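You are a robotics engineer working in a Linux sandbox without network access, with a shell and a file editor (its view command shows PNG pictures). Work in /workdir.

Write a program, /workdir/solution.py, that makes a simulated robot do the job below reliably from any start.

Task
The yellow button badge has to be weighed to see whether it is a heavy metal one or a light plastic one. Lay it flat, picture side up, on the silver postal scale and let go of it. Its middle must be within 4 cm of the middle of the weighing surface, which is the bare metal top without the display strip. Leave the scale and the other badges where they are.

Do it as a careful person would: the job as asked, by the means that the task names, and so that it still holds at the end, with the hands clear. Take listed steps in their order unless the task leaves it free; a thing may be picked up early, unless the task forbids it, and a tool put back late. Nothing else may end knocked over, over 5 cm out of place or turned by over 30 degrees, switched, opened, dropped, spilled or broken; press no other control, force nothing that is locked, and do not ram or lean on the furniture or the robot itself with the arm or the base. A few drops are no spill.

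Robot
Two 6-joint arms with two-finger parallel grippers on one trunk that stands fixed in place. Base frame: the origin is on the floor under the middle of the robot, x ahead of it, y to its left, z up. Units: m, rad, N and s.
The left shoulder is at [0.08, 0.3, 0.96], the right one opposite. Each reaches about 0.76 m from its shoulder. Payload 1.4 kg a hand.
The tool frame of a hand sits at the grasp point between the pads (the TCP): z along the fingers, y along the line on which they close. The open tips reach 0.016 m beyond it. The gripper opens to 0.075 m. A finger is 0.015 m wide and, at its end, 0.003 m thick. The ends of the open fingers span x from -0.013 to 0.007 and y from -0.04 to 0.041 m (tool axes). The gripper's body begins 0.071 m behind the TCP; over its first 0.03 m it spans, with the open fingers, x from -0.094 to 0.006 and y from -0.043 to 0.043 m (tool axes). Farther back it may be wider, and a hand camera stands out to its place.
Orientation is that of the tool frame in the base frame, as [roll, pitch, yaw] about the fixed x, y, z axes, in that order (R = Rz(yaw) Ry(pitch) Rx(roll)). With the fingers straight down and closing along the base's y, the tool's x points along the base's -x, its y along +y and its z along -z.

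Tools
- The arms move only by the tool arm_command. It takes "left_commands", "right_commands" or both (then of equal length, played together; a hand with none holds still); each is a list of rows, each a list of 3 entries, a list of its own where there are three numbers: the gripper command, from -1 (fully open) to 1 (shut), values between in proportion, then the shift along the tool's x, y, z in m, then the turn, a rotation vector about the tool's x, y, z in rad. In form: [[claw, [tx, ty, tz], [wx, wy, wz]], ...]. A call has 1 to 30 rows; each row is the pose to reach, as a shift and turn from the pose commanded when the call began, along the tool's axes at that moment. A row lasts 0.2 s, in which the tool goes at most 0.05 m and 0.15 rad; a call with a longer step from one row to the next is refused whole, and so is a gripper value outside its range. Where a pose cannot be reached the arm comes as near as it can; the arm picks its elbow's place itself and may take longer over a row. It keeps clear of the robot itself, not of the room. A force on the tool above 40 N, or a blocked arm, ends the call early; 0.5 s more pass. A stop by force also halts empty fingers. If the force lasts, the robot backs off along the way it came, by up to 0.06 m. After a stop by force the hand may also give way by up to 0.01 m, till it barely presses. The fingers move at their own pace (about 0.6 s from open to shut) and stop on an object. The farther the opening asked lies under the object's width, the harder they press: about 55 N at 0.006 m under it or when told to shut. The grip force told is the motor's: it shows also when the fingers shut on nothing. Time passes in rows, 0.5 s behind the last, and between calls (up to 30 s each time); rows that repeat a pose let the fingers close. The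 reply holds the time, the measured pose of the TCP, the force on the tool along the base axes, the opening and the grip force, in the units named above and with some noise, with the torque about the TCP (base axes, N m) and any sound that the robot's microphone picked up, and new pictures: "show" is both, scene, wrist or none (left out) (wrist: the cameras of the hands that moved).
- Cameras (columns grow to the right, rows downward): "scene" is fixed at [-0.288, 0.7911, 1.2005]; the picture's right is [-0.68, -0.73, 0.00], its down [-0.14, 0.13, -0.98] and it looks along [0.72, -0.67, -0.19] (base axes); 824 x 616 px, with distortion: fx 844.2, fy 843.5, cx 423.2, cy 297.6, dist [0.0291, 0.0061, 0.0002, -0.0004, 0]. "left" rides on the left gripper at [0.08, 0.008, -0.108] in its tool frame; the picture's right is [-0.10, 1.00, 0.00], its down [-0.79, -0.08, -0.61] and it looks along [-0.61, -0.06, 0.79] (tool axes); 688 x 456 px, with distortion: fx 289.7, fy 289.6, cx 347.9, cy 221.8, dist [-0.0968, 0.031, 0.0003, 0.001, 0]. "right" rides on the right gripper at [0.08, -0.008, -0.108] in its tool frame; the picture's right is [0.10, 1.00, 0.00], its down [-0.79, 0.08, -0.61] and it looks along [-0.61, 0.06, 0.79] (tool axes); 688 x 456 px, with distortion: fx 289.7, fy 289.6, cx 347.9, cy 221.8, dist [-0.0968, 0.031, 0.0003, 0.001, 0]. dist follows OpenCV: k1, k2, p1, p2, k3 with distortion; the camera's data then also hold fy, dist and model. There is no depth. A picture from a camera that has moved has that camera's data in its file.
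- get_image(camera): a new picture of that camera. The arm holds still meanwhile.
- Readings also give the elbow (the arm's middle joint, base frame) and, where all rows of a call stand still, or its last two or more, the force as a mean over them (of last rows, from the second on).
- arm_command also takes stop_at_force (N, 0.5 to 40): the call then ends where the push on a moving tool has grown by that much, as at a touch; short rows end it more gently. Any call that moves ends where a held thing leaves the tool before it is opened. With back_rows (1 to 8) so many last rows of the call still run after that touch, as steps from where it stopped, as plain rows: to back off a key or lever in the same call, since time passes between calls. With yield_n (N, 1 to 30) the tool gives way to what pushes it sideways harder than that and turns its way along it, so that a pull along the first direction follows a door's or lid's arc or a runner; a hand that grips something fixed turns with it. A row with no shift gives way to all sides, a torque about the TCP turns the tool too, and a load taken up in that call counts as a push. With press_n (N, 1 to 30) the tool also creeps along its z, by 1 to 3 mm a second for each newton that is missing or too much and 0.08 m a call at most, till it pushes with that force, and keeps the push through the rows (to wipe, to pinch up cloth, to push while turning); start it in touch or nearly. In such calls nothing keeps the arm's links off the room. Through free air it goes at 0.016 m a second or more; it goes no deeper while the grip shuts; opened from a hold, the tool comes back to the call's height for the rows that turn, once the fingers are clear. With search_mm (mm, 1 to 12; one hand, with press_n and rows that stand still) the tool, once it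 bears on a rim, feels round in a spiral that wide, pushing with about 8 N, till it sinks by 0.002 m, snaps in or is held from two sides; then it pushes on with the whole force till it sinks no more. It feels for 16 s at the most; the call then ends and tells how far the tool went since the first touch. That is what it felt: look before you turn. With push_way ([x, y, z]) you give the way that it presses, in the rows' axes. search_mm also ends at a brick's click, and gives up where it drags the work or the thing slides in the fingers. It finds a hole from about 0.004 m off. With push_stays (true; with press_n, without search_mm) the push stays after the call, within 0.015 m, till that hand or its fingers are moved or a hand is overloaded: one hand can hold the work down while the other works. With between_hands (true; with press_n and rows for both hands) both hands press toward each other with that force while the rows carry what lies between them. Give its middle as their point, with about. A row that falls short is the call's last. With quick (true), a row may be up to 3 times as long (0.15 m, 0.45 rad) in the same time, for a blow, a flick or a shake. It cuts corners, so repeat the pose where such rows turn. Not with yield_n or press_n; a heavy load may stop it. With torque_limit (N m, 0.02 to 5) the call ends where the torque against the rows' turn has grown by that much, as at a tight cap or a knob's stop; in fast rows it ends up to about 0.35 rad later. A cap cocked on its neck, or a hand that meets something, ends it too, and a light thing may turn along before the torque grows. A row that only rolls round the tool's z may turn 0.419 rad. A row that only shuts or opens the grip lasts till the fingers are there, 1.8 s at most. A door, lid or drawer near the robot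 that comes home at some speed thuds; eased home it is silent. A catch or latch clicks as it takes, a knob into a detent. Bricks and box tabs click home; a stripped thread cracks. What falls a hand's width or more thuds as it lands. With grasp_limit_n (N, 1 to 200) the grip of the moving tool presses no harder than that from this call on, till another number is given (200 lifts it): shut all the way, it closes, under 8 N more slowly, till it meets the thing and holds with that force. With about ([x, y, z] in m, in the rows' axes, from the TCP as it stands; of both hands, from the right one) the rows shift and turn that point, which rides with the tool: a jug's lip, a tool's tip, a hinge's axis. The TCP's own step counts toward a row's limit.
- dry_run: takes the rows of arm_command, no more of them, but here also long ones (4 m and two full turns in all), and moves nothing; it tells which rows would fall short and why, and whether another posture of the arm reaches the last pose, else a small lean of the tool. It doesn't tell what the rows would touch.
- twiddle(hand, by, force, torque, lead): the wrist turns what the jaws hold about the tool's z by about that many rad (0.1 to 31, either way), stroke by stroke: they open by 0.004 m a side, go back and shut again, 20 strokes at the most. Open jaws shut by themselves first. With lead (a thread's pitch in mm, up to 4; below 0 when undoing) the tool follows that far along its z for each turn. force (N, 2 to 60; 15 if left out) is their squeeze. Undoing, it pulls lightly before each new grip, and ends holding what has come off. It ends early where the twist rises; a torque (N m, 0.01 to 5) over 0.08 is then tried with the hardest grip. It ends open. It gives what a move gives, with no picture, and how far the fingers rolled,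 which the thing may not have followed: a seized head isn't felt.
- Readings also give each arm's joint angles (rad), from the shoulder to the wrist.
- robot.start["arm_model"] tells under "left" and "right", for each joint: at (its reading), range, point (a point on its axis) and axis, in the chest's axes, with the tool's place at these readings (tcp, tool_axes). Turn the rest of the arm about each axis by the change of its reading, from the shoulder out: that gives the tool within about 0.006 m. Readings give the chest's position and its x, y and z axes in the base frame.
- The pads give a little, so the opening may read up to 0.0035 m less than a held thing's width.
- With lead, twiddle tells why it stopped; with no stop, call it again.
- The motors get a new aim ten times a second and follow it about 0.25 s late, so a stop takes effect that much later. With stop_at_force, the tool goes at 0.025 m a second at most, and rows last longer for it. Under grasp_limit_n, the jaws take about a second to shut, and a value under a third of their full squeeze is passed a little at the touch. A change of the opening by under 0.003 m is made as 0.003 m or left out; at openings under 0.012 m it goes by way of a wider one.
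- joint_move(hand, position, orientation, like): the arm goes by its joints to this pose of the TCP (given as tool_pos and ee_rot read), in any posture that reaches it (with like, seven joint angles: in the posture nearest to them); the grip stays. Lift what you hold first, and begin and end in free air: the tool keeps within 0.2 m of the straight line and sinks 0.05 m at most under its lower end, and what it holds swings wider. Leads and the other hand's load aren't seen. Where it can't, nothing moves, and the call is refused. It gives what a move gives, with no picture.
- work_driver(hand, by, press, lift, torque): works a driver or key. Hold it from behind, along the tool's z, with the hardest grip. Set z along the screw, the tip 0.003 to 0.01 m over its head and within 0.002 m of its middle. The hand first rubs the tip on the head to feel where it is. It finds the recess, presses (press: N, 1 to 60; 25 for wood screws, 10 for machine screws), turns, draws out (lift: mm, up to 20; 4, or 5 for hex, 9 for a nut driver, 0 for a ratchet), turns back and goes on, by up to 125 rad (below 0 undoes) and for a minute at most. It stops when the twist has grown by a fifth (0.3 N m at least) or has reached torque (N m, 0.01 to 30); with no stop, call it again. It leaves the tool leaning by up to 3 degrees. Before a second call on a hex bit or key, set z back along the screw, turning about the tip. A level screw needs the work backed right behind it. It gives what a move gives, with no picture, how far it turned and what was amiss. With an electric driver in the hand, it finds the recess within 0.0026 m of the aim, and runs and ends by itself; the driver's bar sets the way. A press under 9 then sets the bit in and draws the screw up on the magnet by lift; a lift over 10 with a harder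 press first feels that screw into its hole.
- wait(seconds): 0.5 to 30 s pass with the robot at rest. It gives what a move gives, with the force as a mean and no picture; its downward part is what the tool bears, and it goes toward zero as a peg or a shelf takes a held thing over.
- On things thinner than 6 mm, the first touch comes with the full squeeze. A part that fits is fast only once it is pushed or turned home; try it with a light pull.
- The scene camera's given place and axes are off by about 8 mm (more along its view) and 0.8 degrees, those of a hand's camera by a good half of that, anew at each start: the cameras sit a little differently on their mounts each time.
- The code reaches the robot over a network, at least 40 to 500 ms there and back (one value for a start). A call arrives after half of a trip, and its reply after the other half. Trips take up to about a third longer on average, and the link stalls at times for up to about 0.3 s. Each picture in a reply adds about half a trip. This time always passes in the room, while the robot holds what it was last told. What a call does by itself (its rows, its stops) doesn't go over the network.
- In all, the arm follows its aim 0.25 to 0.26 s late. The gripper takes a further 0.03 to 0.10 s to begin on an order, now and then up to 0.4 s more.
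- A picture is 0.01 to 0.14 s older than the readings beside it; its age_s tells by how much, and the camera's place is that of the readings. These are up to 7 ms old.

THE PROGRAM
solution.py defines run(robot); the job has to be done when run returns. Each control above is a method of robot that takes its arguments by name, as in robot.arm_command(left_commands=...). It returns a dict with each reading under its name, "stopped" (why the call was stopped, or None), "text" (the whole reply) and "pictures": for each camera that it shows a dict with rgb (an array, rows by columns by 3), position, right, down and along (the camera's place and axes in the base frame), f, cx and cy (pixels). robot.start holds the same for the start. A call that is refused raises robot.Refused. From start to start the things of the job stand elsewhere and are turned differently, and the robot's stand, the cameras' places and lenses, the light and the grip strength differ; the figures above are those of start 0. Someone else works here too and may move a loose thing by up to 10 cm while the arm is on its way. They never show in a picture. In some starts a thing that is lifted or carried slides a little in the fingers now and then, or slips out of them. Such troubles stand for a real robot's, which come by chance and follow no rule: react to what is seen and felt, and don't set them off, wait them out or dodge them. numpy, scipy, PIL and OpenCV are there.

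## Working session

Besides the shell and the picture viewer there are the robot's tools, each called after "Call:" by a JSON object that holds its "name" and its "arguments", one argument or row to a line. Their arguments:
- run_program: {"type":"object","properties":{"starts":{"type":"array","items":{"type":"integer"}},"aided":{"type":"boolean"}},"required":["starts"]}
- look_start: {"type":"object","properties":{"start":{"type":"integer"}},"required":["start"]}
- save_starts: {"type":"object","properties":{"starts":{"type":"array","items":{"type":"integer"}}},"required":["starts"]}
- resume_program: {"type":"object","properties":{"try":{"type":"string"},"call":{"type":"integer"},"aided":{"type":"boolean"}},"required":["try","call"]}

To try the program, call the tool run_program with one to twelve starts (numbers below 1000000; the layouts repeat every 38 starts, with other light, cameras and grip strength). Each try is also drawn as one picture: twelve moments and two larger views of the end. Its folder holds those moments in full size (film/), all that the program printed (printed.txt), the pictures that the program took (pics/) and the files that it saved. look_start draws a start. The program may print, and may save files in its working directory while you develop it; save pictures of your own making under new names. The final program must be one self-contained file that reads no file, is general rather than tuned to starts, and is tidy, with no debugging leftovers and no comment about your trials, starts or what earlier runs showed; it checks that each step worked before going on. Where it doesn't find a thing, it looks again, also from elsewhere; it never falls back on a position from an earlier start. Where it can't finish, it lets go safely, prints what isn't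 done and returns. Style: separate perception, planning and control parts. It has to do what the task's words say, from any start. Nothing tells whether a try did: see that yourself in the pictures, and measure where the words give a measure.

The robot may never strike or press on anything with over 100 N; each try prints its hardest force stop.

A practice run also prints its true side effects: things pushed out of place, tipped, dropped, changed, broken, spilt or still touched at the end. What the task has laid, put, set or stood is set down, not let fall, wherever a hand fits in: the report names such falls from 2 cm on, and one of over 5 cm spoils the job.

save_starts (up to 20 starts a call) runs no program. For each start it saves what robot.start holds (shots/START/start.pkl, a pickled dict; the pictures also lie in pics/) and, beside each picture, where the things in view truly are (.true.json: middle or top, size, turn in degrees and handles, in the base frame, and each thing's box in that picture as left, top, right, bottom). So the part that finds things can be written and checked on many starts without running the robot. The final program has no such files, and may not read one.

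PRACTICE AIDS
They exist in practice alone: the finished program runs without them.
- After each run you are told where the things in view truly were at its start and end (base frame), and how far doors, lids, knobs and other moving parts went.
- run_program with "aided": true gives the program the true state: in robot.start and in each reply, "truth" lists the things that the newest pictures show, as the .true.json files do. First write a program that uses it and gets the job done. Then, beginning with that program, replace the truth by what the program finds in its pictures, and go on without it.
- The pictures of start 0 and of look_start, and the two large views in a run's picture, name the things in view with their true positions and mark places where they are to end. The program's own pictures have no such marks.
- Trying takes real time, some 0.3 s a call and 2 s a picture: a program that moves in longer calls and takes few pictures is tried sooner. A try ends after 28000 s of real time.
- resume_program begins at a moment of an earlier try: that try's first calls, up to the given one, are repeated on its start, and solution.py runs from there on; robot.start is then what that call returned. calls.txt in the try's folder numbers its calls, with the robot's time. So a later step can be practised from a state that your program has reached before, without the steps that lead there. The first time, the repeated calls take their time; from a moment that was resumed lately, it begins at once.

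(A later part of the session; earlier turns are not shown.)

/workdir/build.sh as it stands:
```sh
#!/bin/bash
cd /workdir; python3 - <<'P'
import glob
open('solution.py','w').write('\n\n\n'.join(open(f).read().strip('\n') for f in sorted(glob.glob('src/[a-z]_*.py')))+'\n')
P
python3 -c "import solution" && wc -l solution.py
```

View /workdir/tmp/a.png

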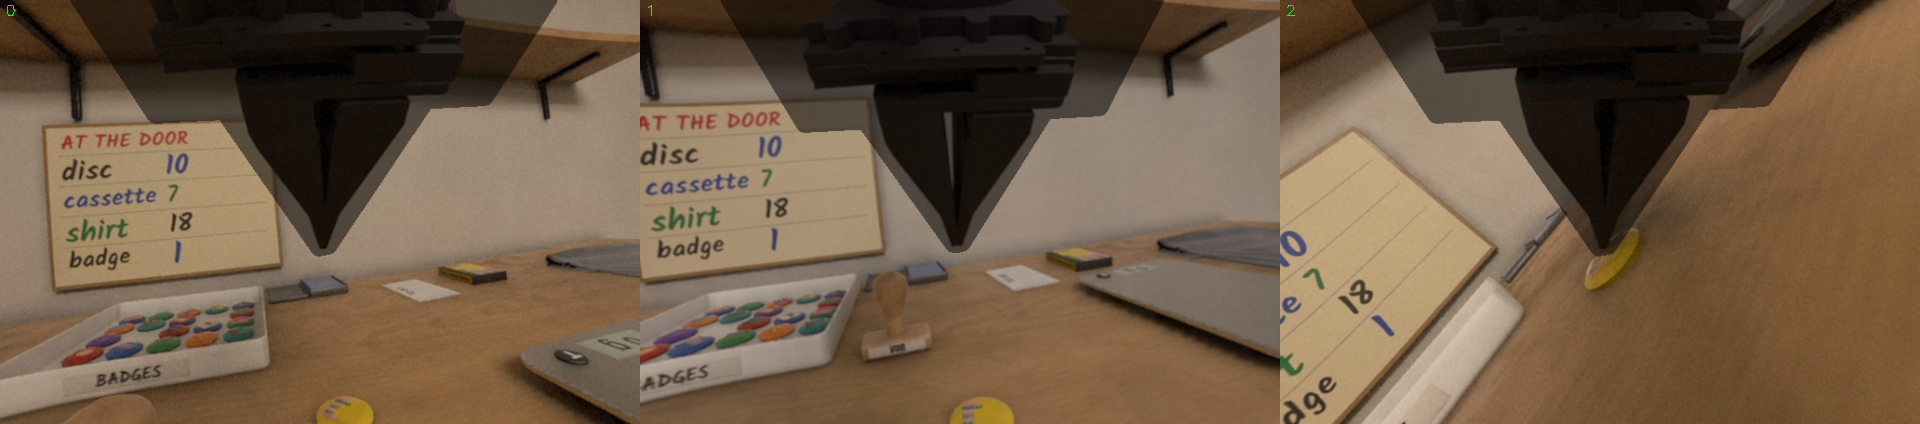

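```bash
cd /workdir && ./build.sh && wc -l src/*.py && cat src/a_base.py src/b_camera.py
```

```text
1192 solution.py
   98 src/a_base.py
  186 src/b_camera.py
  137 src/c_badge.py
  204 src/d_bench.py
  259 src/e_plan.py
  194 src/f_control.py
   78 src/g_job.py
   30 src/z_dev.py
 1186 total
"""Lay the yellow button badge on the postal scale.

Perception turns the hand cameras' pictures into a map of the bench, planning
chooses hands, postures and paths in that map, control moves the arms, and the
job at the end strings checked steps together until the badge lies on the scale.
"""
from dataclasses import dataclass
from itertools import combinations, product

import cv2
import numpy as np
from scipy import ndimage
from scipy.optimize import least_squares
from scipy.spatial.transform import Rotation

SIDES = ("left", "right")
UP = np.array([0.0, 0.0, 1.0])
DEG = np.pi / 180

# The things of the job; profiles are (radius, height) pairs.
BADGE_RADIUS = 0.019
BADGE_HEIGHT = 0.006
BADGE_PROFILE = [(0.019, 0.0), (0.019, 0.0024), (0.016, 0.0042), (0.012, 0.006)]
SCALE_SIZE = np.array([0.22, 0.17])
SCALE_HEIGHT = 0.018
SCALE_CORNER = 0.022
DISPLAY_OFFSET = 0.086
PAN_OFFSET = 0.018
STAMP_SIZE = np.array([0.028, 0.062])
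STAMP_BASE_HEIGHT = 0.017
STAMP_PROFILE = [(0.0075, 0.026), (0.0078, 0.034), (0.0098, 0.042), (0.0125, 0.049), (0.0147, 0.056),
                 (0.015, 0.063), (0.0132, 0.070), (0.009, 0.076), (0.003, 0.079)]

# The hand, in tool axes. TIP lies midway between the fingertip corners that
# meet a flat top first when the hand leans forward.
TIP = np.array([0.0065, 0.0, 0.0155])
TIP_HALF_THICKNESS = 0.0017
FULL_OPENING = 0.075


def unit(v):
    return v / np.linalg.norm(v, axis=-1, keepdims=True)


def turn(vector):
    """Rotation matrix of a rotation vector."""
    angle = np.sqrt(np.dot(vector, vector))
    if angle < 1e-12:
        return np.eye(3)
    x, y, z = np.asarray(vector) / angle
    cross = np.array([[0, -z, y], [z, 0, -x], [-y, x, 0]])
    return np.eye(3) + np.sin(angle) * cross + (1 - np.cos(angle)) * cross @ cross


def turn_vector(matrix):
    return Rotation.from_matrix(matrix).as_rotvec()


def bearing(angle):
    """Level unit vector at this angle from straight ahead."""
    return np.array([np.cos(angle), np.sin(angle), 0.0])


def flat(v):
    return v * np.array([1.0, 1.0, 0.0])


def length(v):
    return np.linalg.norm(v, axis=-1)


@dataclass
class Pose:
    """A place and the three axes (as columns) that go with it."""
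    place: np.ndarray
    axes: np.ndarray

    def apply(self, points):
        return self.place + np.asarray(points) @ self.axes.T

    def shifted(self, by):
        return Pose(self.place + by, self.axes)

    @property
    def tip(self):
        return self.apply(TIP)


def at_tip(tip, axes):
    """The tool pose that has its fingertips at this place."""
    return Pose(tip - axes @ TIP, axes)


def tool_reading(reply, side):
    return Pose(np.array(reply[side + "_tool_pos"], float),
                Rotation.from_euler("xyz", reply[side + "_ee_rot"]).as_matrix())


# ---------------------------------------------------------------------------
# Perception: cameras
# ---------------------------------------------------------------------------

class View:
    """A picture with its lens and the best known pose of its camera."""

    def __init__(self, picture):
        self.rgb = np.asarray(picture["rgb"], np.uint8)
        self.matrix = np.array([[picture["f"], 0, picture["cx"]],
                                [0, picture.get("fy", picture["f"]), picture["cy"]], [0, 0, 1.0]])
        self.focal = float(picture["f"])
        self.lens = np.array(picture.get("dist", np.zeros(5)), float)
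        axes = np.column_stack([picture["right"], picture["down"], picture["along"]])
        self.pose = Pose(np.array(picture["position"], float), Rotation.from_matrix(axes).as_matrix())
        self.hidden = np.zeros(self.rgb.shape[:2], bool)
        # Green and blue relative to red, as logarithms, which shade leaves alone.
        log = np.log(cv2.GaussianBlur(self.rgb.astype(np.float32), (0, 0), 0.7) + 4)
        self.tint = log[..., 1:] - log[..., :1]

    def project(self, points):
        """Pixels of points in the base frame; far outside for those behind the lens."""
        local = (np.asarray(points) - self.pose.place) @ self.pose.axes
        depth = np.maximum(local[..., 2], 1e-3)
        x, y = np.clip(local[..., 0] / depth, -3, 3), np.clip(local[..., 1] / depth, -3, 3)
        k1, k2, p1, p2, k3 = self.lens
        r2 = x * x + y * y
        radial = 1 + r2 * (k1 + r2 * (k2 + r2 * k3))
        u = x * radial + 2 * p1 * x * y + p2 * (r2 + 2 * x * x)
        v = y * radial + 2 * p2 * x * y + p1 * (r2 + 2 * y * y)
        return np.stack([u, v], -1) * np.diag(self.matrix)[:2] + self.matrix[:2, 2]

    def local_rays(self, pixels):
        pixels = np.array(pixels, float).reshape(-1, 1, 2)
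        ideal = cv2.undistortPointsIter(pixels, self.matrix, self.lens, None, None, (3, 30, 1e-9))[:, 0]
        return unit(np.column_stack([ideal, np.ones(len(ideal))]))

    def rays(self, pixels):
        return self.local_rays(pixels) @ self.pose.axes.T

    def layer(self, image):
        """An image made ready for sampling: NaN where the camera's own hand is in the way."""
        layer = image.astype(np.float32)
        layer[self.hidden] = np.nan
        return layer

    def sample(self, layer, points):
        """Values of a layer at a two-dimensional array of points; NaN out of sight."""
        return cv2.remap(layer, np.float32(self.project(points)), None, cv2.INTER_LINEAR, borderValue=(np.nan,) * 4)


def finger_corners(sign, opening):
    """Corners of one finger, in tool axes."""
    corners = [(0.007, 0.0, 0.016), (0.007, 0.003, 0.016), (-0.003, 0.0, 0.016), (-0.003, 0.003, 0.016),
               (0.003, 0.0, -0.062), (0.003, 0.032, -0.062), (-0.055, 0.0, -0.045), (-0.055, 0.024, -0.045)]
    return np.array([(x, sign * (opening / 2 + y), z) for x, y, z in corners])


def hand_outline(view, tool, opening):
    """Mask of the pixels that the camera's own hand covers."""
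    body = [(0.004, y, z) for y in (-0.05, 0.05) for z in (-0.06, -0.12)]
    mask = np.zeros(view.rgb.shape[:2], np.uint8)
    for part in (finger_corners(1, opening), finger_corners(-1, opening), body):
        cv2.fillConvexPoly(mask, cv2.convexHull(view.project(tool.apply(part)).astype(np.int32)), 1)
    return cv2.dilate(mask, cv2.getStructuringElement(cv2.MORPH_ELLIPSE, (13, 13))) > 0


def edge_planes(view):
    """Normal (camera axes) and length of the plane through each straight edge of the room."""
    grey = cv2.cvtColor(view.rgb, cv2.COLOR_RGB2GRAY) / 255.0
    found = cv2.createLineSegmentDetector().detect(np.uint8(np.clip(306 * grey ** 0.6, 0, 255)))[0]
    if found is None:
        return np.zeros((0, 3)), np.zeros(0)
    start, end = found[:, 0, :2], found[:, 0, 2:]
    share = np.linspace(0, 1, 5)[:, None, None]
    along = start * share + end * (1 - share)
    near_hand = ndimage.binary_dilation(view.hidden, iterations=6)
    covered = ndimage.map_coordinates(near_hand, [along[..., 1], along[..., 0]], order=0, mode="nearest")
    normals = np.cross(view.local_rays(start), view.local_rays(end))
    keep = (covered.mean(0) < 0.7) & (np.linalg.norm(end - start, axis=1) > 14)
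    return unit(normals[keep]), np.linalg.norm(normals[keep], axis=1) * view.focal


def align_with_room(view, doubt):
    """Camera axes under which the room's edges run level, square and plumb.

    doubt is the expected error (rad) of the axes that the view has now.
    """
    normals, lengths = edge_planes(view)
    axes = view.pose.axes
    for width in np.geomspace(max(2 * doubt, 0.7 * DEG), 0.6 * DEG, 12):
        turned = normals @ axes.T
        nearest = np.abs(turned).argmin(1)
        miss = turned[np.arange(len(turned)), nearest]
        spread = np.hypot(width, 0.4 / lengths)
        weight = lengths / 15 * np.exp(-0.5 * (miss / spread) ** 2) / spread ** 2
        slope = np.cross(turned, np.eye(3)[nearest])
        strayed = turn_vector(axes @ view.pose.axes.T)
        step = np.linalg.solve((slope.T * weight) @ slope + np.eye(3) / doubt ** 2,
                               (slope.T * weight) @ miss + strayed / doubt ** 2)
        axes = turn(-step) @ axes
    return axes


def fingertip_outline(sign):
    """Points along the end of an open finger as its camera sees it, in tool axes."""
    corners = np.array([(0.0065, 0.0063, -0.002), (0.0065, 0.0031, 0.0155), (0.0065, 0.0003, 0.0155),
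                        (-0.0037, 0.0, 0.0155), (-0.0161, 0.0, 0.001)])
    counts = (16, 5, 6, 12)
    points = np.vstack([np.linspace(a, b, n, endpoint=False) for a, b, n in zip(corners, corners[1:], counts)])
    return (points + [0, FULL_OPENING / 2, 0]) * [1, sign, 1]


def find_outline(gradients, outline, reach):
    """Shift (pixels) that lays a dark thing's outline best on the summed gradients."""
    tangent = unit(np.gradient(outline, axis=0))
    outward = tangent[:, ::-1] * [1, -1]
    outward *= np.sign(np.sum(outward * (outline - outline.mean(0))))
    steps = np.linspace(-reach, reach, 81)
    shifts = np.stack(np.meshgrid(steps, steps), -1).reshape(-1, 2)
    found = cv2.remap(gradients, np.float32(shifts[:, None] + outline), None, cv2.INTER_CUBIC)
    return shifts[np.sum(found * outward, axis=(1, 2)).argmax()]


class HandEye:
    """Where a hand and its camera truly point, given what the motors read.

    The camera's seat on the hand comes from the open fingertips in its
    pictures, and the hand's twist against its reading from the room's edges.
    """

    def __init__(self, side, reply):
        self.side = side
        tool, camera = tool_reading(reply, side), View(reply["pictures"][side]).pose
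        self.given_seat = Pose(tool.axes.T @ (camera.place - tool.place), tool.axes.T @ camera.axes)
        self.seat = self.given_seat
        self.gradients = np.float32(0)
        self.twist = np.eye(3)
        self.twist_doubt = 2.5 * DEG
        self.calibrate_seat(reply)

    def true_pose(self, read):
        return Pose(read.place, read.axes @ self.twist)

    def read_pose(self, true):
        return Pose(true.place, true.axes @ self.twist.T)

    def view(self, reply):
        """The hand's picture in a reply, with its camera's pose corrected."""
        view, read = View(reply["pictures"][self.side]), tool_reading(reply, self.side)
        tool = self._seat_camera(view, read)
        view.hidden = hand_outline(view, tool, reply[self.side + "_grip_width"])
        self.twist = read.axes.T @ align_with_room(view, self.twist_doubt) @ self.seat.axes.T
        self.twist_doubt = 1.0 * DEG
        self._seat_camera(view, read)
        return view

    def _seat_camera(self, view, read):
        tool = self.true_pose(read)
        view.pose = Pose(tool.apply(self.seat.place), tool.axes @ self.seat.axes)
        return tool

    def calibrate_seat(self, reply):
        """Add a picture of the fully open fingers; over several, only the fingers' edges add up."""
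        if reply[self.side + "_grip_width"] < FULL_OPENING - 0.001:
            return
        view = View(reply["pictures"][self.side])
        red = np.log(cv2.GaussianBlur(view.rgb[..., 0].astype(np.float32), (0, 0), 0.8) + 10)
        gradients = np.dstack(np.gradient(red)[::-1])
        self.gradients = self.gradients + gradients / (np.linalg.norm(gradients, axis=2, keepdims=True) + 0.15)
        span = FULL_OPENING + 2 * TIP_HALF_THICKNESS
        view.pose = self.given_seat
        for reach in (20, 4):
            pixels = [view.project(TIP + [0, sign * span / 2, 0])
                      + find_outline(self.gradients, view.project(fingertip_outline(sign)), reach) for sign in (-1, 1)]
            rays = view.local_rays(pixels) @ self.given_seat.axes.T
            rays /= np.hypot(rays[:, 0], rays[:, 2])[:, None]
            across = rays[1] - rays[0]
            roll = np.cross(unit(across), [0, 1, 0])
            view.pose = Pose(TIP - turn(roll) @ rays.mean(0) * span / np.linalg.norm(across),
                             turn(roll) @ self.given_seat.axes)
            if np.linalg.norm(roll) > 2.5 * DEG or np.linalg.norm(view.pose.place - self.given_seat.place) > 0.025:
                return
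        self.seat = view.pose
```

```bash
cd /workdir && cat src/c_badge.py src/d_bench.py
```

```text
# ---------------------------------------------------------------------------
# Perception: the badge
# ---------------------------------------------------------------------------

@dataclass
class Sighting:
    """A yellow disc in one picture, with the middle of its foot as its size puts it."""
    view: View
    foot: np.ndarray

    @property
    def ray(self):
        return unit(self.foot - self.view.pose.place)

    def miss(self, point):
        """The part of a point's offset from the sighting that lies across the line of sight."""
        offset = point - self.foot
        return offset - self.ray * (offset @ self.ray)

    def weight(self):
        """Inverse covariance of the foot: its bearing is known far better than its range."""
        distance = np.linalg.norm(self.foot - self.view.pose.place)
        along = np.outer(self.ray, self.ray)
        range_doubt = (0.003 + 0.15 * distance ** 2) / min(1.0, 2 * -self.ray[2]) ** 2
        return (np.eye(3) - along) / (0.0005 + 0.005 * distance) ** 2 + along / range_doubt ** 2


def plane_hits(view, pixels, height):
    """Where the rays through these pixels meet a level plane."""
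    rays = view.rays(pixels)
    return view.pose.place + rays * (height - view.pose.place[2]) / np.minimum(rays[:, 2:], -1e-3)


def badge_outline(view, foot):
    """Points (from the middle of its foot) on a lying badge's outline, with their normals in the picture."""
    ring = np.array([bearing(a) for a in np.linspace(0, 2 * np.pi, 60, endpoint=False)])
    body = np.vstack([radius * ring + height * UP for radius, height in BADGE_PROFILE])
    pixels = view.project(foot + body)
    hull = cv2.convexHull(np.float32(pixels), returnPoints=False)[:, 0]
    normals = unit(np.roll(pixels[hull], -1, 0) - np.roll(pixels[hull], 1, 0))[:, ::-1] * [1, -1]
    normals *= np.sign(np.sum(normals * (pixels[hull] - pixels.mean(0))))
    return body[hull], normals


def yellow_edges(view, pixels, normals, reach):
    """How far outside each outline pixel the yellow ends; NaN where it shows no edge."""
    steps = np.arange(reach + 3, -reach - 1.01, -0.25)
    probes = np.float32(pixels[:, None] + steps[:, None] * normals[:, None])
    blue = cv2.remap(np.exp(view.tint[..., 1]), probes, None, cv2.INTER_LINEAR, borderValue=1)
    covered = cv2.remap(np.float32(view.hidden), probes, None, cv2.INTER_NEAREST, borderValue=1)[:, 8:].any(1)
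    yellowness = 1 - blue / blue[:, :5].mean(1, keepdims=True)
    level = 0.45 * yellowness.max(1, keepdims=True)
    first = np.maximum((yellowness > level).argmax(1), 1)[:, None]
    before, after = (np.take_along_axis(yellowness, first + k, 1) for k in (-1, 0))
    offset = steps[first] + 0.25 * (after - level) / np.maximum(after - before, 1e-6)
    return np.where((level[:, 0] > 0.1) & (first[:, 0] > 5) & ~covered, offset[:, 0], np.nan)


def fit_badge(view, foot):
    """Lay a badge's outline on the yellow in a picture.

    Returns the middle of its foot and the share of the outline that agrees.
    """
    match = 0.0
    for share in (0.35, 0.2, 0.1, 0.1):
        body, normals = badge_outline(view, foot)
        pixels = view.project(foot + body)
        offset = yellow_edges(view, pixels, normals, max(2.0, round(share * np.ptp(pixels, axis=0).min())))
        found = np.isfinite(offset)
        if found.sum() < 12:
            return foot, 0.0
        edges = (pixels + offset[:, None] * normals)[found]
        # The print and the sheen on the dome blur the far edge; the rim's foot is sharp.
        trust = np.where(body[found, 2] < BADGE_HEIGHT / 2, 1.0, 0.4)

        def misses(place):
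            return trust * np.sum((view.project(place + body[found]) - edges) * normals[found], 1)

        fit = least_squares(misses, foot, loss="cauchy", f_scale=0.6, x_scale=0.001)
        foot, match = fit.x, np.sum(np.abs(fit.fun) < 1.0) / len(body)
    return foot, match


def yellow_patches(view):
    """Pixels of each patch that is far yellower than wood."""
    yellow = (view.tint[..., 1] < -1.3) & (view.tint[..., 0] > -0.5) & ~view.hidden & (view.rgb[..., 0] > 30)
    count, labels = cv2.connectedComponents(cv2.morphologyEx(np.uint8(yellow), cv2.MORPH_CLOSE, np.ones((3, 3))))
    patches = [np.argwhere(labels == k)[:, ::-1] for k in range(1, count)]
    return [patch for patch in patches if len(patch) >= 25]


def sight_badges(view):
    """Every yellow disc of a badge's shape that lies flat in a picture."""
    sightings = []
    for patch in yellow_patches(view):
        rays = view.rays(patch)
        ray = unit(rays.mean(0))
        if ray[2] > -0.1:
            continue
        width = np.ptp(rays @ unit(np.cross(ray, UP)))
        foot, match = fit_badge(view, view.pose.place + ray * 2 * BADGE_RADIUS / width - BADGE_HEIGHT / 2 * UP)
        if match > 0.55:
            sightings.append(Sighting(view, foot))
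    return sightings


def triangulate(sightings, height=0.0, height_doubt=np.inf):
    """The foot that suits these sightings best, and what is known of its height."""
    weights = [sighting.weight() for sighting in sightings] + [np.outer(UP, UP) / height_doubt ** 2]
    feet = [sighting.foot for sighting in sightings] + [height * UP]
    return np.linalg.solve(sum(weights), sum(weight @ foot for weight, foot in zip(weights, feet)))


def agrees(sighting, foot):
    distance = np.linalg.norm(foot - sighting.view.pose.place)
    return np.linalg.norm(sighting.miss(foot)) < 0.018 and np.linalg.norm(sighting.foot - foot) < 0.17 * distance


def find_badge(views):
    """The sightings, from two pictures or more, of the yellow badge that is seen best."""
    sightings = [sighting for view in views for sighting in sight_badges(view)]
    best = []
    for pair in combinations(sightings, 2):
        foot = triangulate(pair)
        group = [sighting for sighting in sightings if agrees(sighting, foot)]
        if len({id(sighting.view) for sighting in group}) > max(len(best), 1) and on_map(foot):
            best = list({id(sighting.view): sighting for sighting in group}.values())
    return best


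def sight_near(view, foot, within):
    """The badge in a picture, provided that it is still about where it was; else None."""
    distance = length(foot - view.pose.place)
    fitted, match = fit_badge(view, foot)
    found = sight_badges(view) + ([Sighting(view, fitted)] if match > 0.55 else [])
    found = [s for s in found if length(s.miss(foot)) < within and length(s.foot - foot) < 0.25 * distance]
    return min(found, key=lambda sighting: length(sighting.miss(foot)), default=None)
# ---------------------------------------------------------------------------
# Perception: the bench
# ---------------------------------------------------------------------------

CELL = 0.004
MAP_CORNER = np.array([0.30, -0.50])
MAP_SHAPE = (150, 290)
MAP_LEVELS = 40


def map_points(height):
    """The middles of the map's cells, at one height."""
    x, y = np.indices(MAP_SHAPE) * CELL + MAP_CORNER[:, None, None]
    return np.dstack([x, y, np.full(MAP_SHAPE, height)])


def on_map(point):
    cell = (point[:2] - MAP_CORNER) / CELL
    return bool(np.all(cell >= 0) and np.all(cell < MAP_SHAPE))


def slab_distance(pose, size, points, corner=0.0):
    """Level distance of points from a rectangle with round corners; below zero inside."""
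    local = np.abs(((points - pose.place) @ pose.axes)[..., :2]) - size / 2 + corner
    return length(np.maximum(local, 0)) + np.minimum(local.max(-1), 0) - corner


class Layers:
    """A picture sorted by what differs from the bench's bare wood."""

    def __init__(self, view, top):
        tints = view.sample(view.layer(view.tint), map_points(top)).reshape(-1, 2)
        tints = tints[np.isfinite(tints[:, 0])]
        wood = np.median(tints[tints[:, 1] <= np.percentile(tints[:, 1], 60)], axis=0)
        self.view = view
        self.covered = view.layer(length((view.tint - wood) * [2, 1]) > 0.27)
        self.grey = view.layer((view.tint - wood)[..., 1] > 0.25)
        self.shade = view.layer(np.log(cv2.GaussianBlur(view.rgb[..., 1].astype(np.float32), (0, 0), 1.0) + 10))


def sample_all(pictures, name, points):
    """One layer of each picture at these points, masked where it is out of sight."""
    return np.ma.masked_invalid([p.view.sample(getattr(p, name), points) for p in pictures])


def find_scale(pictures, top):
    """Pose of the middle of the scale's top, x toward its display; None if it isn't seen."""
    points = map_points(top + SCALE_HEIGHT)
    grey = np.float32((2 * sample_all(pictures, "grey", points).mean(0) - 1).filled(0))
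    offsets = np.dstack([*(np.indices((81, 81)) - 40) * CELL, np.zeros((81, 81))])
    fits = []
    for angle in np.arange(-90, 90, 3) * DEG:
        distance = slab_distance(Pose(np.zeros(3), turn(angle * UP)), SCALE_SIZE, offsets, SCALE_CORNER)
        inner, outer = (distance < 0) & (distance > -0.03), (distance > 0) & (distance < 0.016)
        score = cv2.filter2D(grey, -1, inner / inner.sum() - outer / outer.sum(), borderType=cv2.BORDER_CONSTANT) / 2
        fits.append((score.max(), angle, np.unravel_index(score.argmax(), MAP_SHAPE)))
    score, angle, cell = max(fits)
    debug("scale", score)
    if score < 0.55:
        return None
    poses = [Pose(points[cell], turn((angle + flip) * UP)) for flip in (0, np.pi)]
    return max(poses, key=lambda pose: display_marks(pictures, pose))


def display_marks(pictures, scale):
    """How much fine pattern lies where a scale in this pose has its display and button."""
    along, across = np.meshgrid(np.linspace(-0.009, 0.009, 9), np.linspace(-0.068, 0.068, 60))
    shade = sample_all(pictures, "shade", scale.apply(np.dstack([DISPLAY_OFFSET + along, across, 0 * along])))
    return np.ma.median(np.abs(np.diff(shade, axis=1)), axis=0).filled(0).sum()


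def knob_outline_score(picture, feet):
    """How well the outline of a stamp's knob shows above each of these places."""
    view = picture.view
    radius, height = np.array(STAMP_PROFILE).T
    slope = unit(np.column_stack([np.gradient(height), -np.gradient(radius)]))
    widest = height[radius.argmax()]
    across = unit(np.cross(UP, feet - view.pose.place))
    upward = unit(np.cross(feet + widest * UP - view.pose.place, across))

    def step(point, way):
        return np.abs(view.sample(picture.shade, point + 0.002 * way) - view.sample(picture.shade, point - 0.002 * way))

    def flank(side):
        total = 0.0
        for r, h, (out, up) in zip(radius, height, slope):
            point = feet + min(h, widest) * UP + max(h - widest, 0) * upward + r * side
            over, along = step(point, out * side + up * upward), step(point, out * upward - up * side)
            total = total + (over - along) / (over + along + 0.04)
        return total / len(radius)

    left, right = flank(across), flank(-across)
    wood = 1 - np.mean([view.sample(picture.covered, feet + h * UP) for h in height[:-2]], axis=0)
    return wood * (left + right + 2 * np.minimum(left, right)) / 4


def label_score(pictures, stamp):
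    """How well a pale label shows on the near face of a stamp in this pose."""
    def grey(x, ys, z):
        points = stamp.apply([[(x, y, z) for y in ys]])
        return np.ma.filled(sample_all(pictures, "grey", points).mean(), 0)

    face = -STAMP_SIZE[0] / 2
    return grey(face, np.linspace(-0.022, 0.022, 12), 0.008) - grey(face - 0.012, np.linspace(-0.022, 0.022, 12), 0)


def find_stamp(pictures, top, allowed):
    """Foot pose and footprint of the wood-coloured rubber stamp; None if it isn't seen."""
    feet = map_points(top)
    scores = np.array([knob_outline_score(picture, feet) for picture in pictures])
    seen = np.isfinite(scores)
    outline = (ndimage.maximum_filter(np.nan_to_num(scores), (1, 2, 2)) * seen).sum(0) / np.maximum(seen.sum(0), 3)
    outline *= allowed
    peaks = np.argwhere((outline == ndimage.maximum_filter(outline, 9)) & (outline > max(0.1, outline.max() / 2)))
    fits = []
    for cell in map(tuple, peaks):
        poses = [Pose(feet[cell], turn(angle * UP)) for angle in np.arange(-75, 76, 7.5) * DEG]
        labels = [label_score(pictures, pose) for pose in poses]
        fits.append((outline[cell] + 0.3 * max(labels), max(labels), poses[np.argmax(labels)]))
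    if not fits:
        return None
    score, label, pose = max(fits, key=lambda fit: fit[0])
    debug("stamp", np.round(sorted([f[0] for f in fits])[::-1][:2], 2), label)
    return pose, STAMP_SIZE if label > 0.3 else np.full(2, STAMP_SIZE.max())


class Bench:
    """The bench top as the survey shows it: the badge, the scale and all that is in the way."""

    def __init__(self, pictures, top, badge, scale):
        self.top, self.scale = top, scale
        self.badge = flat(badge) + self.surface(badge) * UP
        self.pan = scale.apply([-PAN_OFFSET, 0, 0])
        points = map_points(top + BADGE_HEIGHT / 2)
        covered = sample_all(pictures, "covered", points).mean(0)
        beside_scale = self.from_scale(points) > 0.012
        bare_rows = np.ma.masked_where(~beside_scale, covered < 0.5).mean(1).filled(0)
        on_bench = np.indices(MAP_SHAPE)[0] >= (ndimage.minimum_filter1d(bare_rows, 5, origin=-2) > 0.7).argmax()
        things = (covered > 0.45).filled(False) & on_bench & beside_scale & (length(flat(points - badge)) > 0.027)
        things = ndimage.binary_opening(things, np.ones((2, 2)))
        heights = np.maximum(self._hull_heights(pictures, things), self._stamp_heights(pictures, on_bench))
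        levels = np.arange(MAP_LEVELS) * CELL
        self.heights = heights
        self.room = ndimage.distance_transform_edt(heights[..., None] <= levels, sampling=CELL) - CELL / 2
        bare = on_bench & ~np.ma.getmaskarray(covered) & (heights == 0) & (self.from_scale(points) > 0)
        self.bare_around = ndimage.distance_transform_edt(np.pad(bare, 1), sampling=CELL)[1:-1, 1:-1]

    def _hull_heights(self, pictures, things):
        """A thing reaches no higher than where some picture shows wood behind it."""
        heights, standing = things * 2 * CELL, things
        for height in np.arange(4, MAP_LEVELS, 2) * CELL:
            covered = sample_all(pictures, "covered", map_points(self.top + height))
            standing = standing & (covered.min(0) > 0.5).filled(False)
            heights[standing] = height
        return heights

    def _stamp_heights(self, pictures, allowed):
        points = map_points(self.top)
        self.stamp = stamp = find_stamp(pictures, self.top, allowed & (self.from_scale(points) > 0))
        if stamp is None:
            return np.zeros(MAP_SHAPE)
        pose, footprint = stamp
        radius, height = np.max(STAMP_PROFILE, axis=0)
        return np.maximum((slab_distance(pose, footprint, points) < CELL / 2) * STAMP_BASE_HEIGHT,
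                          (length(points - pose.place) < radius + CELL) * height)

    def from_scale(self, points):
        return slab_distance(self.scale, SCALE_SIZE, points, SCALE_CORNER)

    def surface(self, point):
        """Height of what a thing at this place would lie on."""
        return self.scale.place[2] if self.from_scale(point) < 0 else self.top

    def clearance(self, points, with_scale=True):
        """Least distance of these points from the things on the bench."""
        points = np.reshape(points, (-1, 3))
        cells = (points - [*MAP_CORNER, self.top]) / CELL
        room = ndimage.map_coordinates(self.room, cells.T, order=1, mode="nearest")
        if with_scale:
            beside, above = self.from_scale(points), points[:, 2] - self.scale.place[2]
            room = np.minimum(room, np.hypot(np.maximum(beside, 0), np.maximum(above, 0)))
        return room.min()

    def bare_spots(self, margin):
        """Places on bare wood with at least this much of it all round, and how much there is."""
        spots, around = map_points(self.top)[::5, ::5], self.bare_around[::5, ::5]
        return spots[around >= margin], around[around >= margin]


def map_bench(views, top):
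    """Map the bench from survey pictures; None unless both badge and scale are found.

    top is the bench's height if that is known; otherwise the badge shows it.
    """
    sightings = find_badge(views)
    if not sightings:
        return None
    badge = triangulate(sightings)
    for sighting in sightings:
        sighting.view.pose = sighting.view.pose.shifted(sighting.miss(badge))
    top = badge[2] if top is None else top
    pictures = [Layers(view, top) for view in views]
    scale = find_scale(pictures, top)
    return None if scale is None else Bench(pictures, top, badge, scale)
```

```bash
cd /workdir && cat src/e_plan.py
```

```text
# ---------------------------------------------------------------------------
# Planning
# ---------------------------------------------------------------------------

GRASP_OPENING = 0.053
CARRY_HEIGHT = 0.030
TRAVEL_HEIGHT = 0.11
LEAST_CLEARANCE = 0.005
LEAST_REACH = 0.004


def hand_axes(heading, lean, roll=0.0):
    """Fingers leaning from plumb toward a heading; without roll they close along a level line."""
    return turn(heading * UP) @ turn([0, -lean, 0]) @ np.diag([-1.0, 1.0, -1.0]) @ turn(roll * UP)


def line(start, end, step, swing=0.1):
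    """Poses after start, up to end, whose fingertips run straight."""
    spin, way = turn_vector(end.axes @ start.axes.T), end.tip - start.tip
    count = int(np.ceil(max(length(way) / step, length(spin) / swing, 1e-6)))
    return [at_tip(start.tip + way * k / count, turn(spin * k / count) @ start.axes) for k in range(1, count + 1)]


class ArmModel:
    """What an arm can reach and how much room its hand takes."""

    def __init__(self, start, eye):
        model, chest = start["arm_model"][eye.side], np.array(start["chest position"])
        base, shoulder, _, elbow, pitch, yaw, roll = np.array(model["point"]) + chest
        tool = Pose(np.array(model["tcp"]) + chest, np.array(model["tool_axes"]).T)
        wrist = roll + tool.axes[:, 2] * ((yaw - roll) @ tool.axes[:, 2])
        self.eye, self.base = eye, flat(base)
        self.shoulder = np.array([length(flat(shoulder - base)), shoulder[2]])
        self.upper, self.fore, self.link = length(elbow - shoulder), length(pitch - elbow), length(wrist - pitch)
        self.wrist = (wrist - tool.place) @ tool.axes
        self.most_bend = self._posture(tool)[1] + model["range"][4][1] - model["at"][4]

    def _posture(self, read):
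        """Stretch left in the arm, and bend of the wrist, at a pose as the motors read it."""
        wrist = read.apply(self.wrist) - self.base
        pitch = np.arctan2(read.axes[2, 2], read.axes[:, 2] @ unit(flat(wrist)))
        span = np.array([length(flat(wrist)), wrist[2]]) - self.link * bearing(pitch)[:2] - self.shoulder
        cosine = (span @ span + self.fore ** 2 - self.upper ** 2) / (2 * self.fore * length(span))
        forearm = np.arctan2(span[1], span[0]) - np.arccos(np.clip(cosine, -1, 1))
        return self.upper + self.fore - length(span), forearm - pitch

    def spare_reach(self, pose):
        """Margin to the arm's limits in metres, counting ten degrees of wrist as about 2 cm."""
        stretch, bend = self._posture(self.eye.read_pose(pose))
        return min(stretch, 0.12 * (self.most_bend - bend))

    def heading_to(self, point):
        return np.arctan2(point[1] - self.base[1], point[0] - self.base[0])

    def eased(self, pose):
        """A pose in free air, leaned outward as far as it takes to be in reach."""
        pivot = np.cross(bearing(self.heading_to(pose.tip)), UP)
        poses = [at_tip(pose.tip, turn(pivot * extra) @ pose.axes) for extra in np.arange(0, 31, 2) * DEG]
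        return next((p for p in poses if self.spare_reach(p) > 0.006), max(poses, key=self.spare_reach))

    def bulk(self, opening):
        """Points on the fingers, the gripper's body and the camera, in tool axes."""
        points = []
        for z in (0.016, 0.008, 0.0, -0.01, -0.02, -0.034, -0.048, -0.062):
            front, back, outer = (np.interp(-z, [-0.016, 0.0, 0.062], values) for values in
                                  ([-0.004, -0.017, -0.075], [0.007, 0.007, 0.004], [0.003, 0.0065, 0.031]))
            points += [(x, sign * (opening / 2 + y), z)
                       for x in np.linspace(front, back, 4) for y in (0, outer) for sign in (-1, 1)]
        for z, half in ((-0.068, 0.043), (-0.085, 0.043), (-0.105, 0.043), (-0.135, 0.036), (-0.17, 0.036)):
            points += [(x, y, z) for x in np.linspace(-0.094, 0.006, 5) for y in np.linspace(-half, half, 5)]
        camera = self.eye.given_seat
        points += list(camera.apply(0.012 * (np.indices((2, 2, 2)).reshape(3, -1).T * 2 - 1)))
        points += list(np.linspace([0, 0, -0.12], camera.place, 6) + [0, 0, 0.008])
        return np.array(points)


@dataclass
class Stance:
    """A way to stand the fingertips on a spot."""
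    pose: Pose
    lean: float
    merit: float


@dataclass
class Carry:
    """Pick the badge up, take it along a low path and set it down."""
    side: str
    grasp: Pose
    path: list
    release: Pose
    merit: float


@dataclass
class Drag:
    """Press a shut hand on the badge and slide it over the bench."""
    side: str
    press: Pose
    way: np.ndarray
    merit: float


def worth(clearance, reach):
    """Merit of the margins to things and to the arm's limits, each counted up to what is ample."""
    return np.interp(clearance, [0, 0.01, 0.025], [-0.6, 0.6, 1.0]) + np.interp(reach, [0, 0.015], [0.0, 0.4])


def best(options):
    return max((option for option in options if option is not None), key=lambda option: option.merit, default=None)


class Planner:
    """Chooses the next move of the badge: onto the pan, or to where a hand can take it there from."""

    def __init__(self, bench, arms):
        self.bench, self.arms = bench, arms
        self.bulks = {side: arm.bulk(GRASP_OPENING) for side, arm in arms.items()}
        self.known_stances = {}

    def next_move(self, may_grasp=True):
        badge = self.bench.badge
        move = self.delivery(badge) if may_grasp else None
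        if may_grasp and (move is None or move.merit < 0.8):
            move = best([move, self.relay(badge)])
        if move is None or move.merit < 0.4:
            move = self.drag(badge) or move
        return move

    def delivery(self, spot):
        """The best carry from a spot to the pan, aiming a little short if its middle is hard to reach."""
        options = []
        for side, arm in self.arms.items():
            for short in (0.0, 0.008, 0.016):
                carry = self.carry(side, spot, self.bench.pan - short * bearing(arm.heading_to(self.bench.pan)))
                if carry is not None:
                    carry.merit -= 15 * short
                    options.append(carry)
        return best(options)

    def relay(self, badge):
        """The best carry to bare wood from where a second carry reaches the pan."""
        spots, around = self.bench.bare_spots(0.05)
        pan = self.bench.pan
        arm = min(self.arms.values(), key=lambda a: length(pan - a.base))
        cost = (length(spots - badge) + length(spots - pan) - 3 * np.minimum(around, 0.08)
                + 3 * np.maximum(length(flat(spots) - arm.base) - 0.56, 0))
        options = []
        for spot in spread(spots[np.argsort(cost)], 12):
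            first, second = best(self.carry(side, badge, spot) for side in self.arms), self.delivery(spot)
            if first and second:
                first.merit = min(first.merit, second.merit) + 0.2 * max(first.merit, second.merit) - 0.3
                options.append(first)
        return best(options)

    def drag(self, badge):
        """The best short slide over the bench to where the badge can be grasped well."""
        spots, around = self.bench.bare_spots(0.04)
        ways = length(spots - badge)
        far = np.min([length(flat(spots) - arm.base) for arm in self.arms.values()], axis=0)
        cost = ways - 2 * np.minimum(around, 0.07) + 4 * np.maximum(far - 0.63, 0)
        near = [spot for spot in spots[np.argsort(cost)] if 0.025 < length(spot - badge) < 0.16]
        options = []
        for spot in spread((spot for spot in near if self.free_slide(badge, spot)), 10):
            grasp = best(stance for side in self.arms for stance in self.stances(side, spot))
            slide = best(self.slide(side, badge, spot) for side in self.arms) if grasp else None
            if slide:
                slide.merit += grasp.merit - 4 * length(slide.way)
                options.append(slide)
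        return best(options)

    def free_slide(self, start, end):
        room = [self.bench.clearance(point + BADGE_HEIGHT / 2 * UP) for point in np.linspace(start, end, 12)]
        return min(room[1:]) > min(BADGE_RADIUS + 0.01, room[0] - 0.001)

    def slide(self, side, badge, spot):
        """The best way for one hand to drag the badge; rolling the hand lets it lean, and reach, farther."""
        arm, way, options = self.arms[side], flat(spot - badge), []
        bulk, radial = arm.bulk(0.0), arm.heading_to(badge)
        for short, aside, lean, roll in product((0.0, 0.008), (-20, 0, 20), range(30, 70, 3), (-55, -35, 0, 35, 55)):
            axes = hand_axes(radial + aside * DEG, lean * DEG, roll * DEG)
            press = at_tip(badge + BADGE_HEIGHT * UP - short * bearing(radial), axes)
            poses = [press.shifted(share * way) for share in (0, 0.5, 1)]
            reach = min(arm.spare_reach(pose) for pose in poses)
            if reach < 0.002:
                continue
            clearance = min(self.room_above(bulk, pose) for pose in poses)
            if clearance > LEAST_CLEARANCE:
                merit = worth(clearance, reach) - 25 * short - (abs(aside) + abs(roll) + lean) / 200
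                options.append(Drag(side, press, way, merit))
        return best(options)

    def room_above(self, bulk, pose):
        """Clearance of a hand that comes down to a pose; all but its fingers must also clear the bench."""
        points = pose.apply(bulk)
        floor = self.bench.surface(pose.tip)
        body = points[bulk[:, 2] < -0.04]
        below = np.where(self.bench.from_scale(body) < 0.01, floor, self.bench.top)
        passed = [points + rise * UP for rise in (0.0, 0.02, 0.05)]
        return min(self.bench.clearance(passed, with_scale=floor == self.bench.top), 1.5 * np.min(body[:, 2] - below))

    def stances(self, side, spot):
        """The ways for one hand to grasp or release at a spot, best first."""
        key = side, tuple(spot)
        if key not in self.known_stances:
            arm, found = self.arms[side], []
            for aside, lean in product(range(-70, 71, 10), (18, 24, 30, 35, 39, 42, 45, 48, 51, 54, 57)):
                pose = at_tip(spot, hand_axes(arm.heading_to(spot) + aside * DEG, lean * DEG))
                reach = min(arm.spare_reach(pose), arm.spare_reach(pose.shifted(0.025 * UP)))
                clearance = self.room_above(self.bulks[side], pose) if reach > LEAST_REACH else 0.0
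                if clearance > LEAST_CLEARANCE:
                    found.append(Stance(pose, lean, worth(clearance, reach) - abs(aside) / 200 - abs(lean - 28) / 100))
            self.known_stances[key] = sorted(found, key=lambda stance: -stance.merit)
        return self.known_stances[key]

    def carry(self, side, origin, goal):
        """The best carry by one hand that leaves the badge about as level as it lay."""
        pairs = [(min(a.merit, b.merit) + 0.3 * max(a.merit, b.merit) - abs(a.lean - b.lean) / 50, a.pose, b.pose)
                 for a in self.stances(side, origin) for b in self.stances(side, goal) if abs(a.lean - b.lean) <= 12]
        pairs.sort(key=lambda pair: -pair[0])
        for merit, grasp, release in pairs[:5] + pairs[5:200:20]:
            path = self.low_path(side, grasp, release)
            if path:
                return Carry(side, grasp, path, release, merit)
        return None

    def low_path(self, side, grasp, release):
        """Corners of a path just over the scale's height that keeps clear of taller things."""
        start, end = (at_tip(flat(pose.tip) + (self.bench.top + CARRY_HEIGHT) * UP, pose.axes)
                      for pose in (grasp, release))
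        arm, bulk = self.arms[side], self.arms[side].bulk(2 * BADGE_RADIUS)
        rim = [BADGE_RADIUS * bearing(angle) for angle in np.arange(8) * np.pi / 4]

        def room(pose):
            return self.bench.clearance(np.vstack([pose.apply(bulk), pose.tip + rim]), with_scale=False)

        def sound(corners):
            for pose in (pose for a, b in zip(corners, corners[1:]) for pose in line(a, b, 0.012)):
                freed = min(room(start) + 0.25 * length(pose.tip - start.tip),
                            room(end) + 0.25 * length(pose.tip - end.tip), 0.025)
                if arm.spare_reach(pose) < LEAST_REACH / 2 or room(pose) < 0.8 * freed:
                    return False
            return True

        detours = [at_tip(start.tip + far * bearing(angle), start.axes)
                   for far in (0.05, 0.09, 0.14, 0.2) for angle in np.arange(12) * np.pi / 6]
        detours.sort(key=lambda via: length(via.tip - start.tip) + length(via.tip - end.tip))
        return next(filter(sound, [[start, end]] + [[start, via, end] for via in detours]), None)


def spread(spots, count, apart=0.03):
    """The first few spots that lie apart from each other."""
    chosen = []
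    for spot in spots:
        if all(length(spot - other) > apart for other in chosen):
            chosen.append(spot)
        if len(chosen) == count:
            break
    return chosen
```

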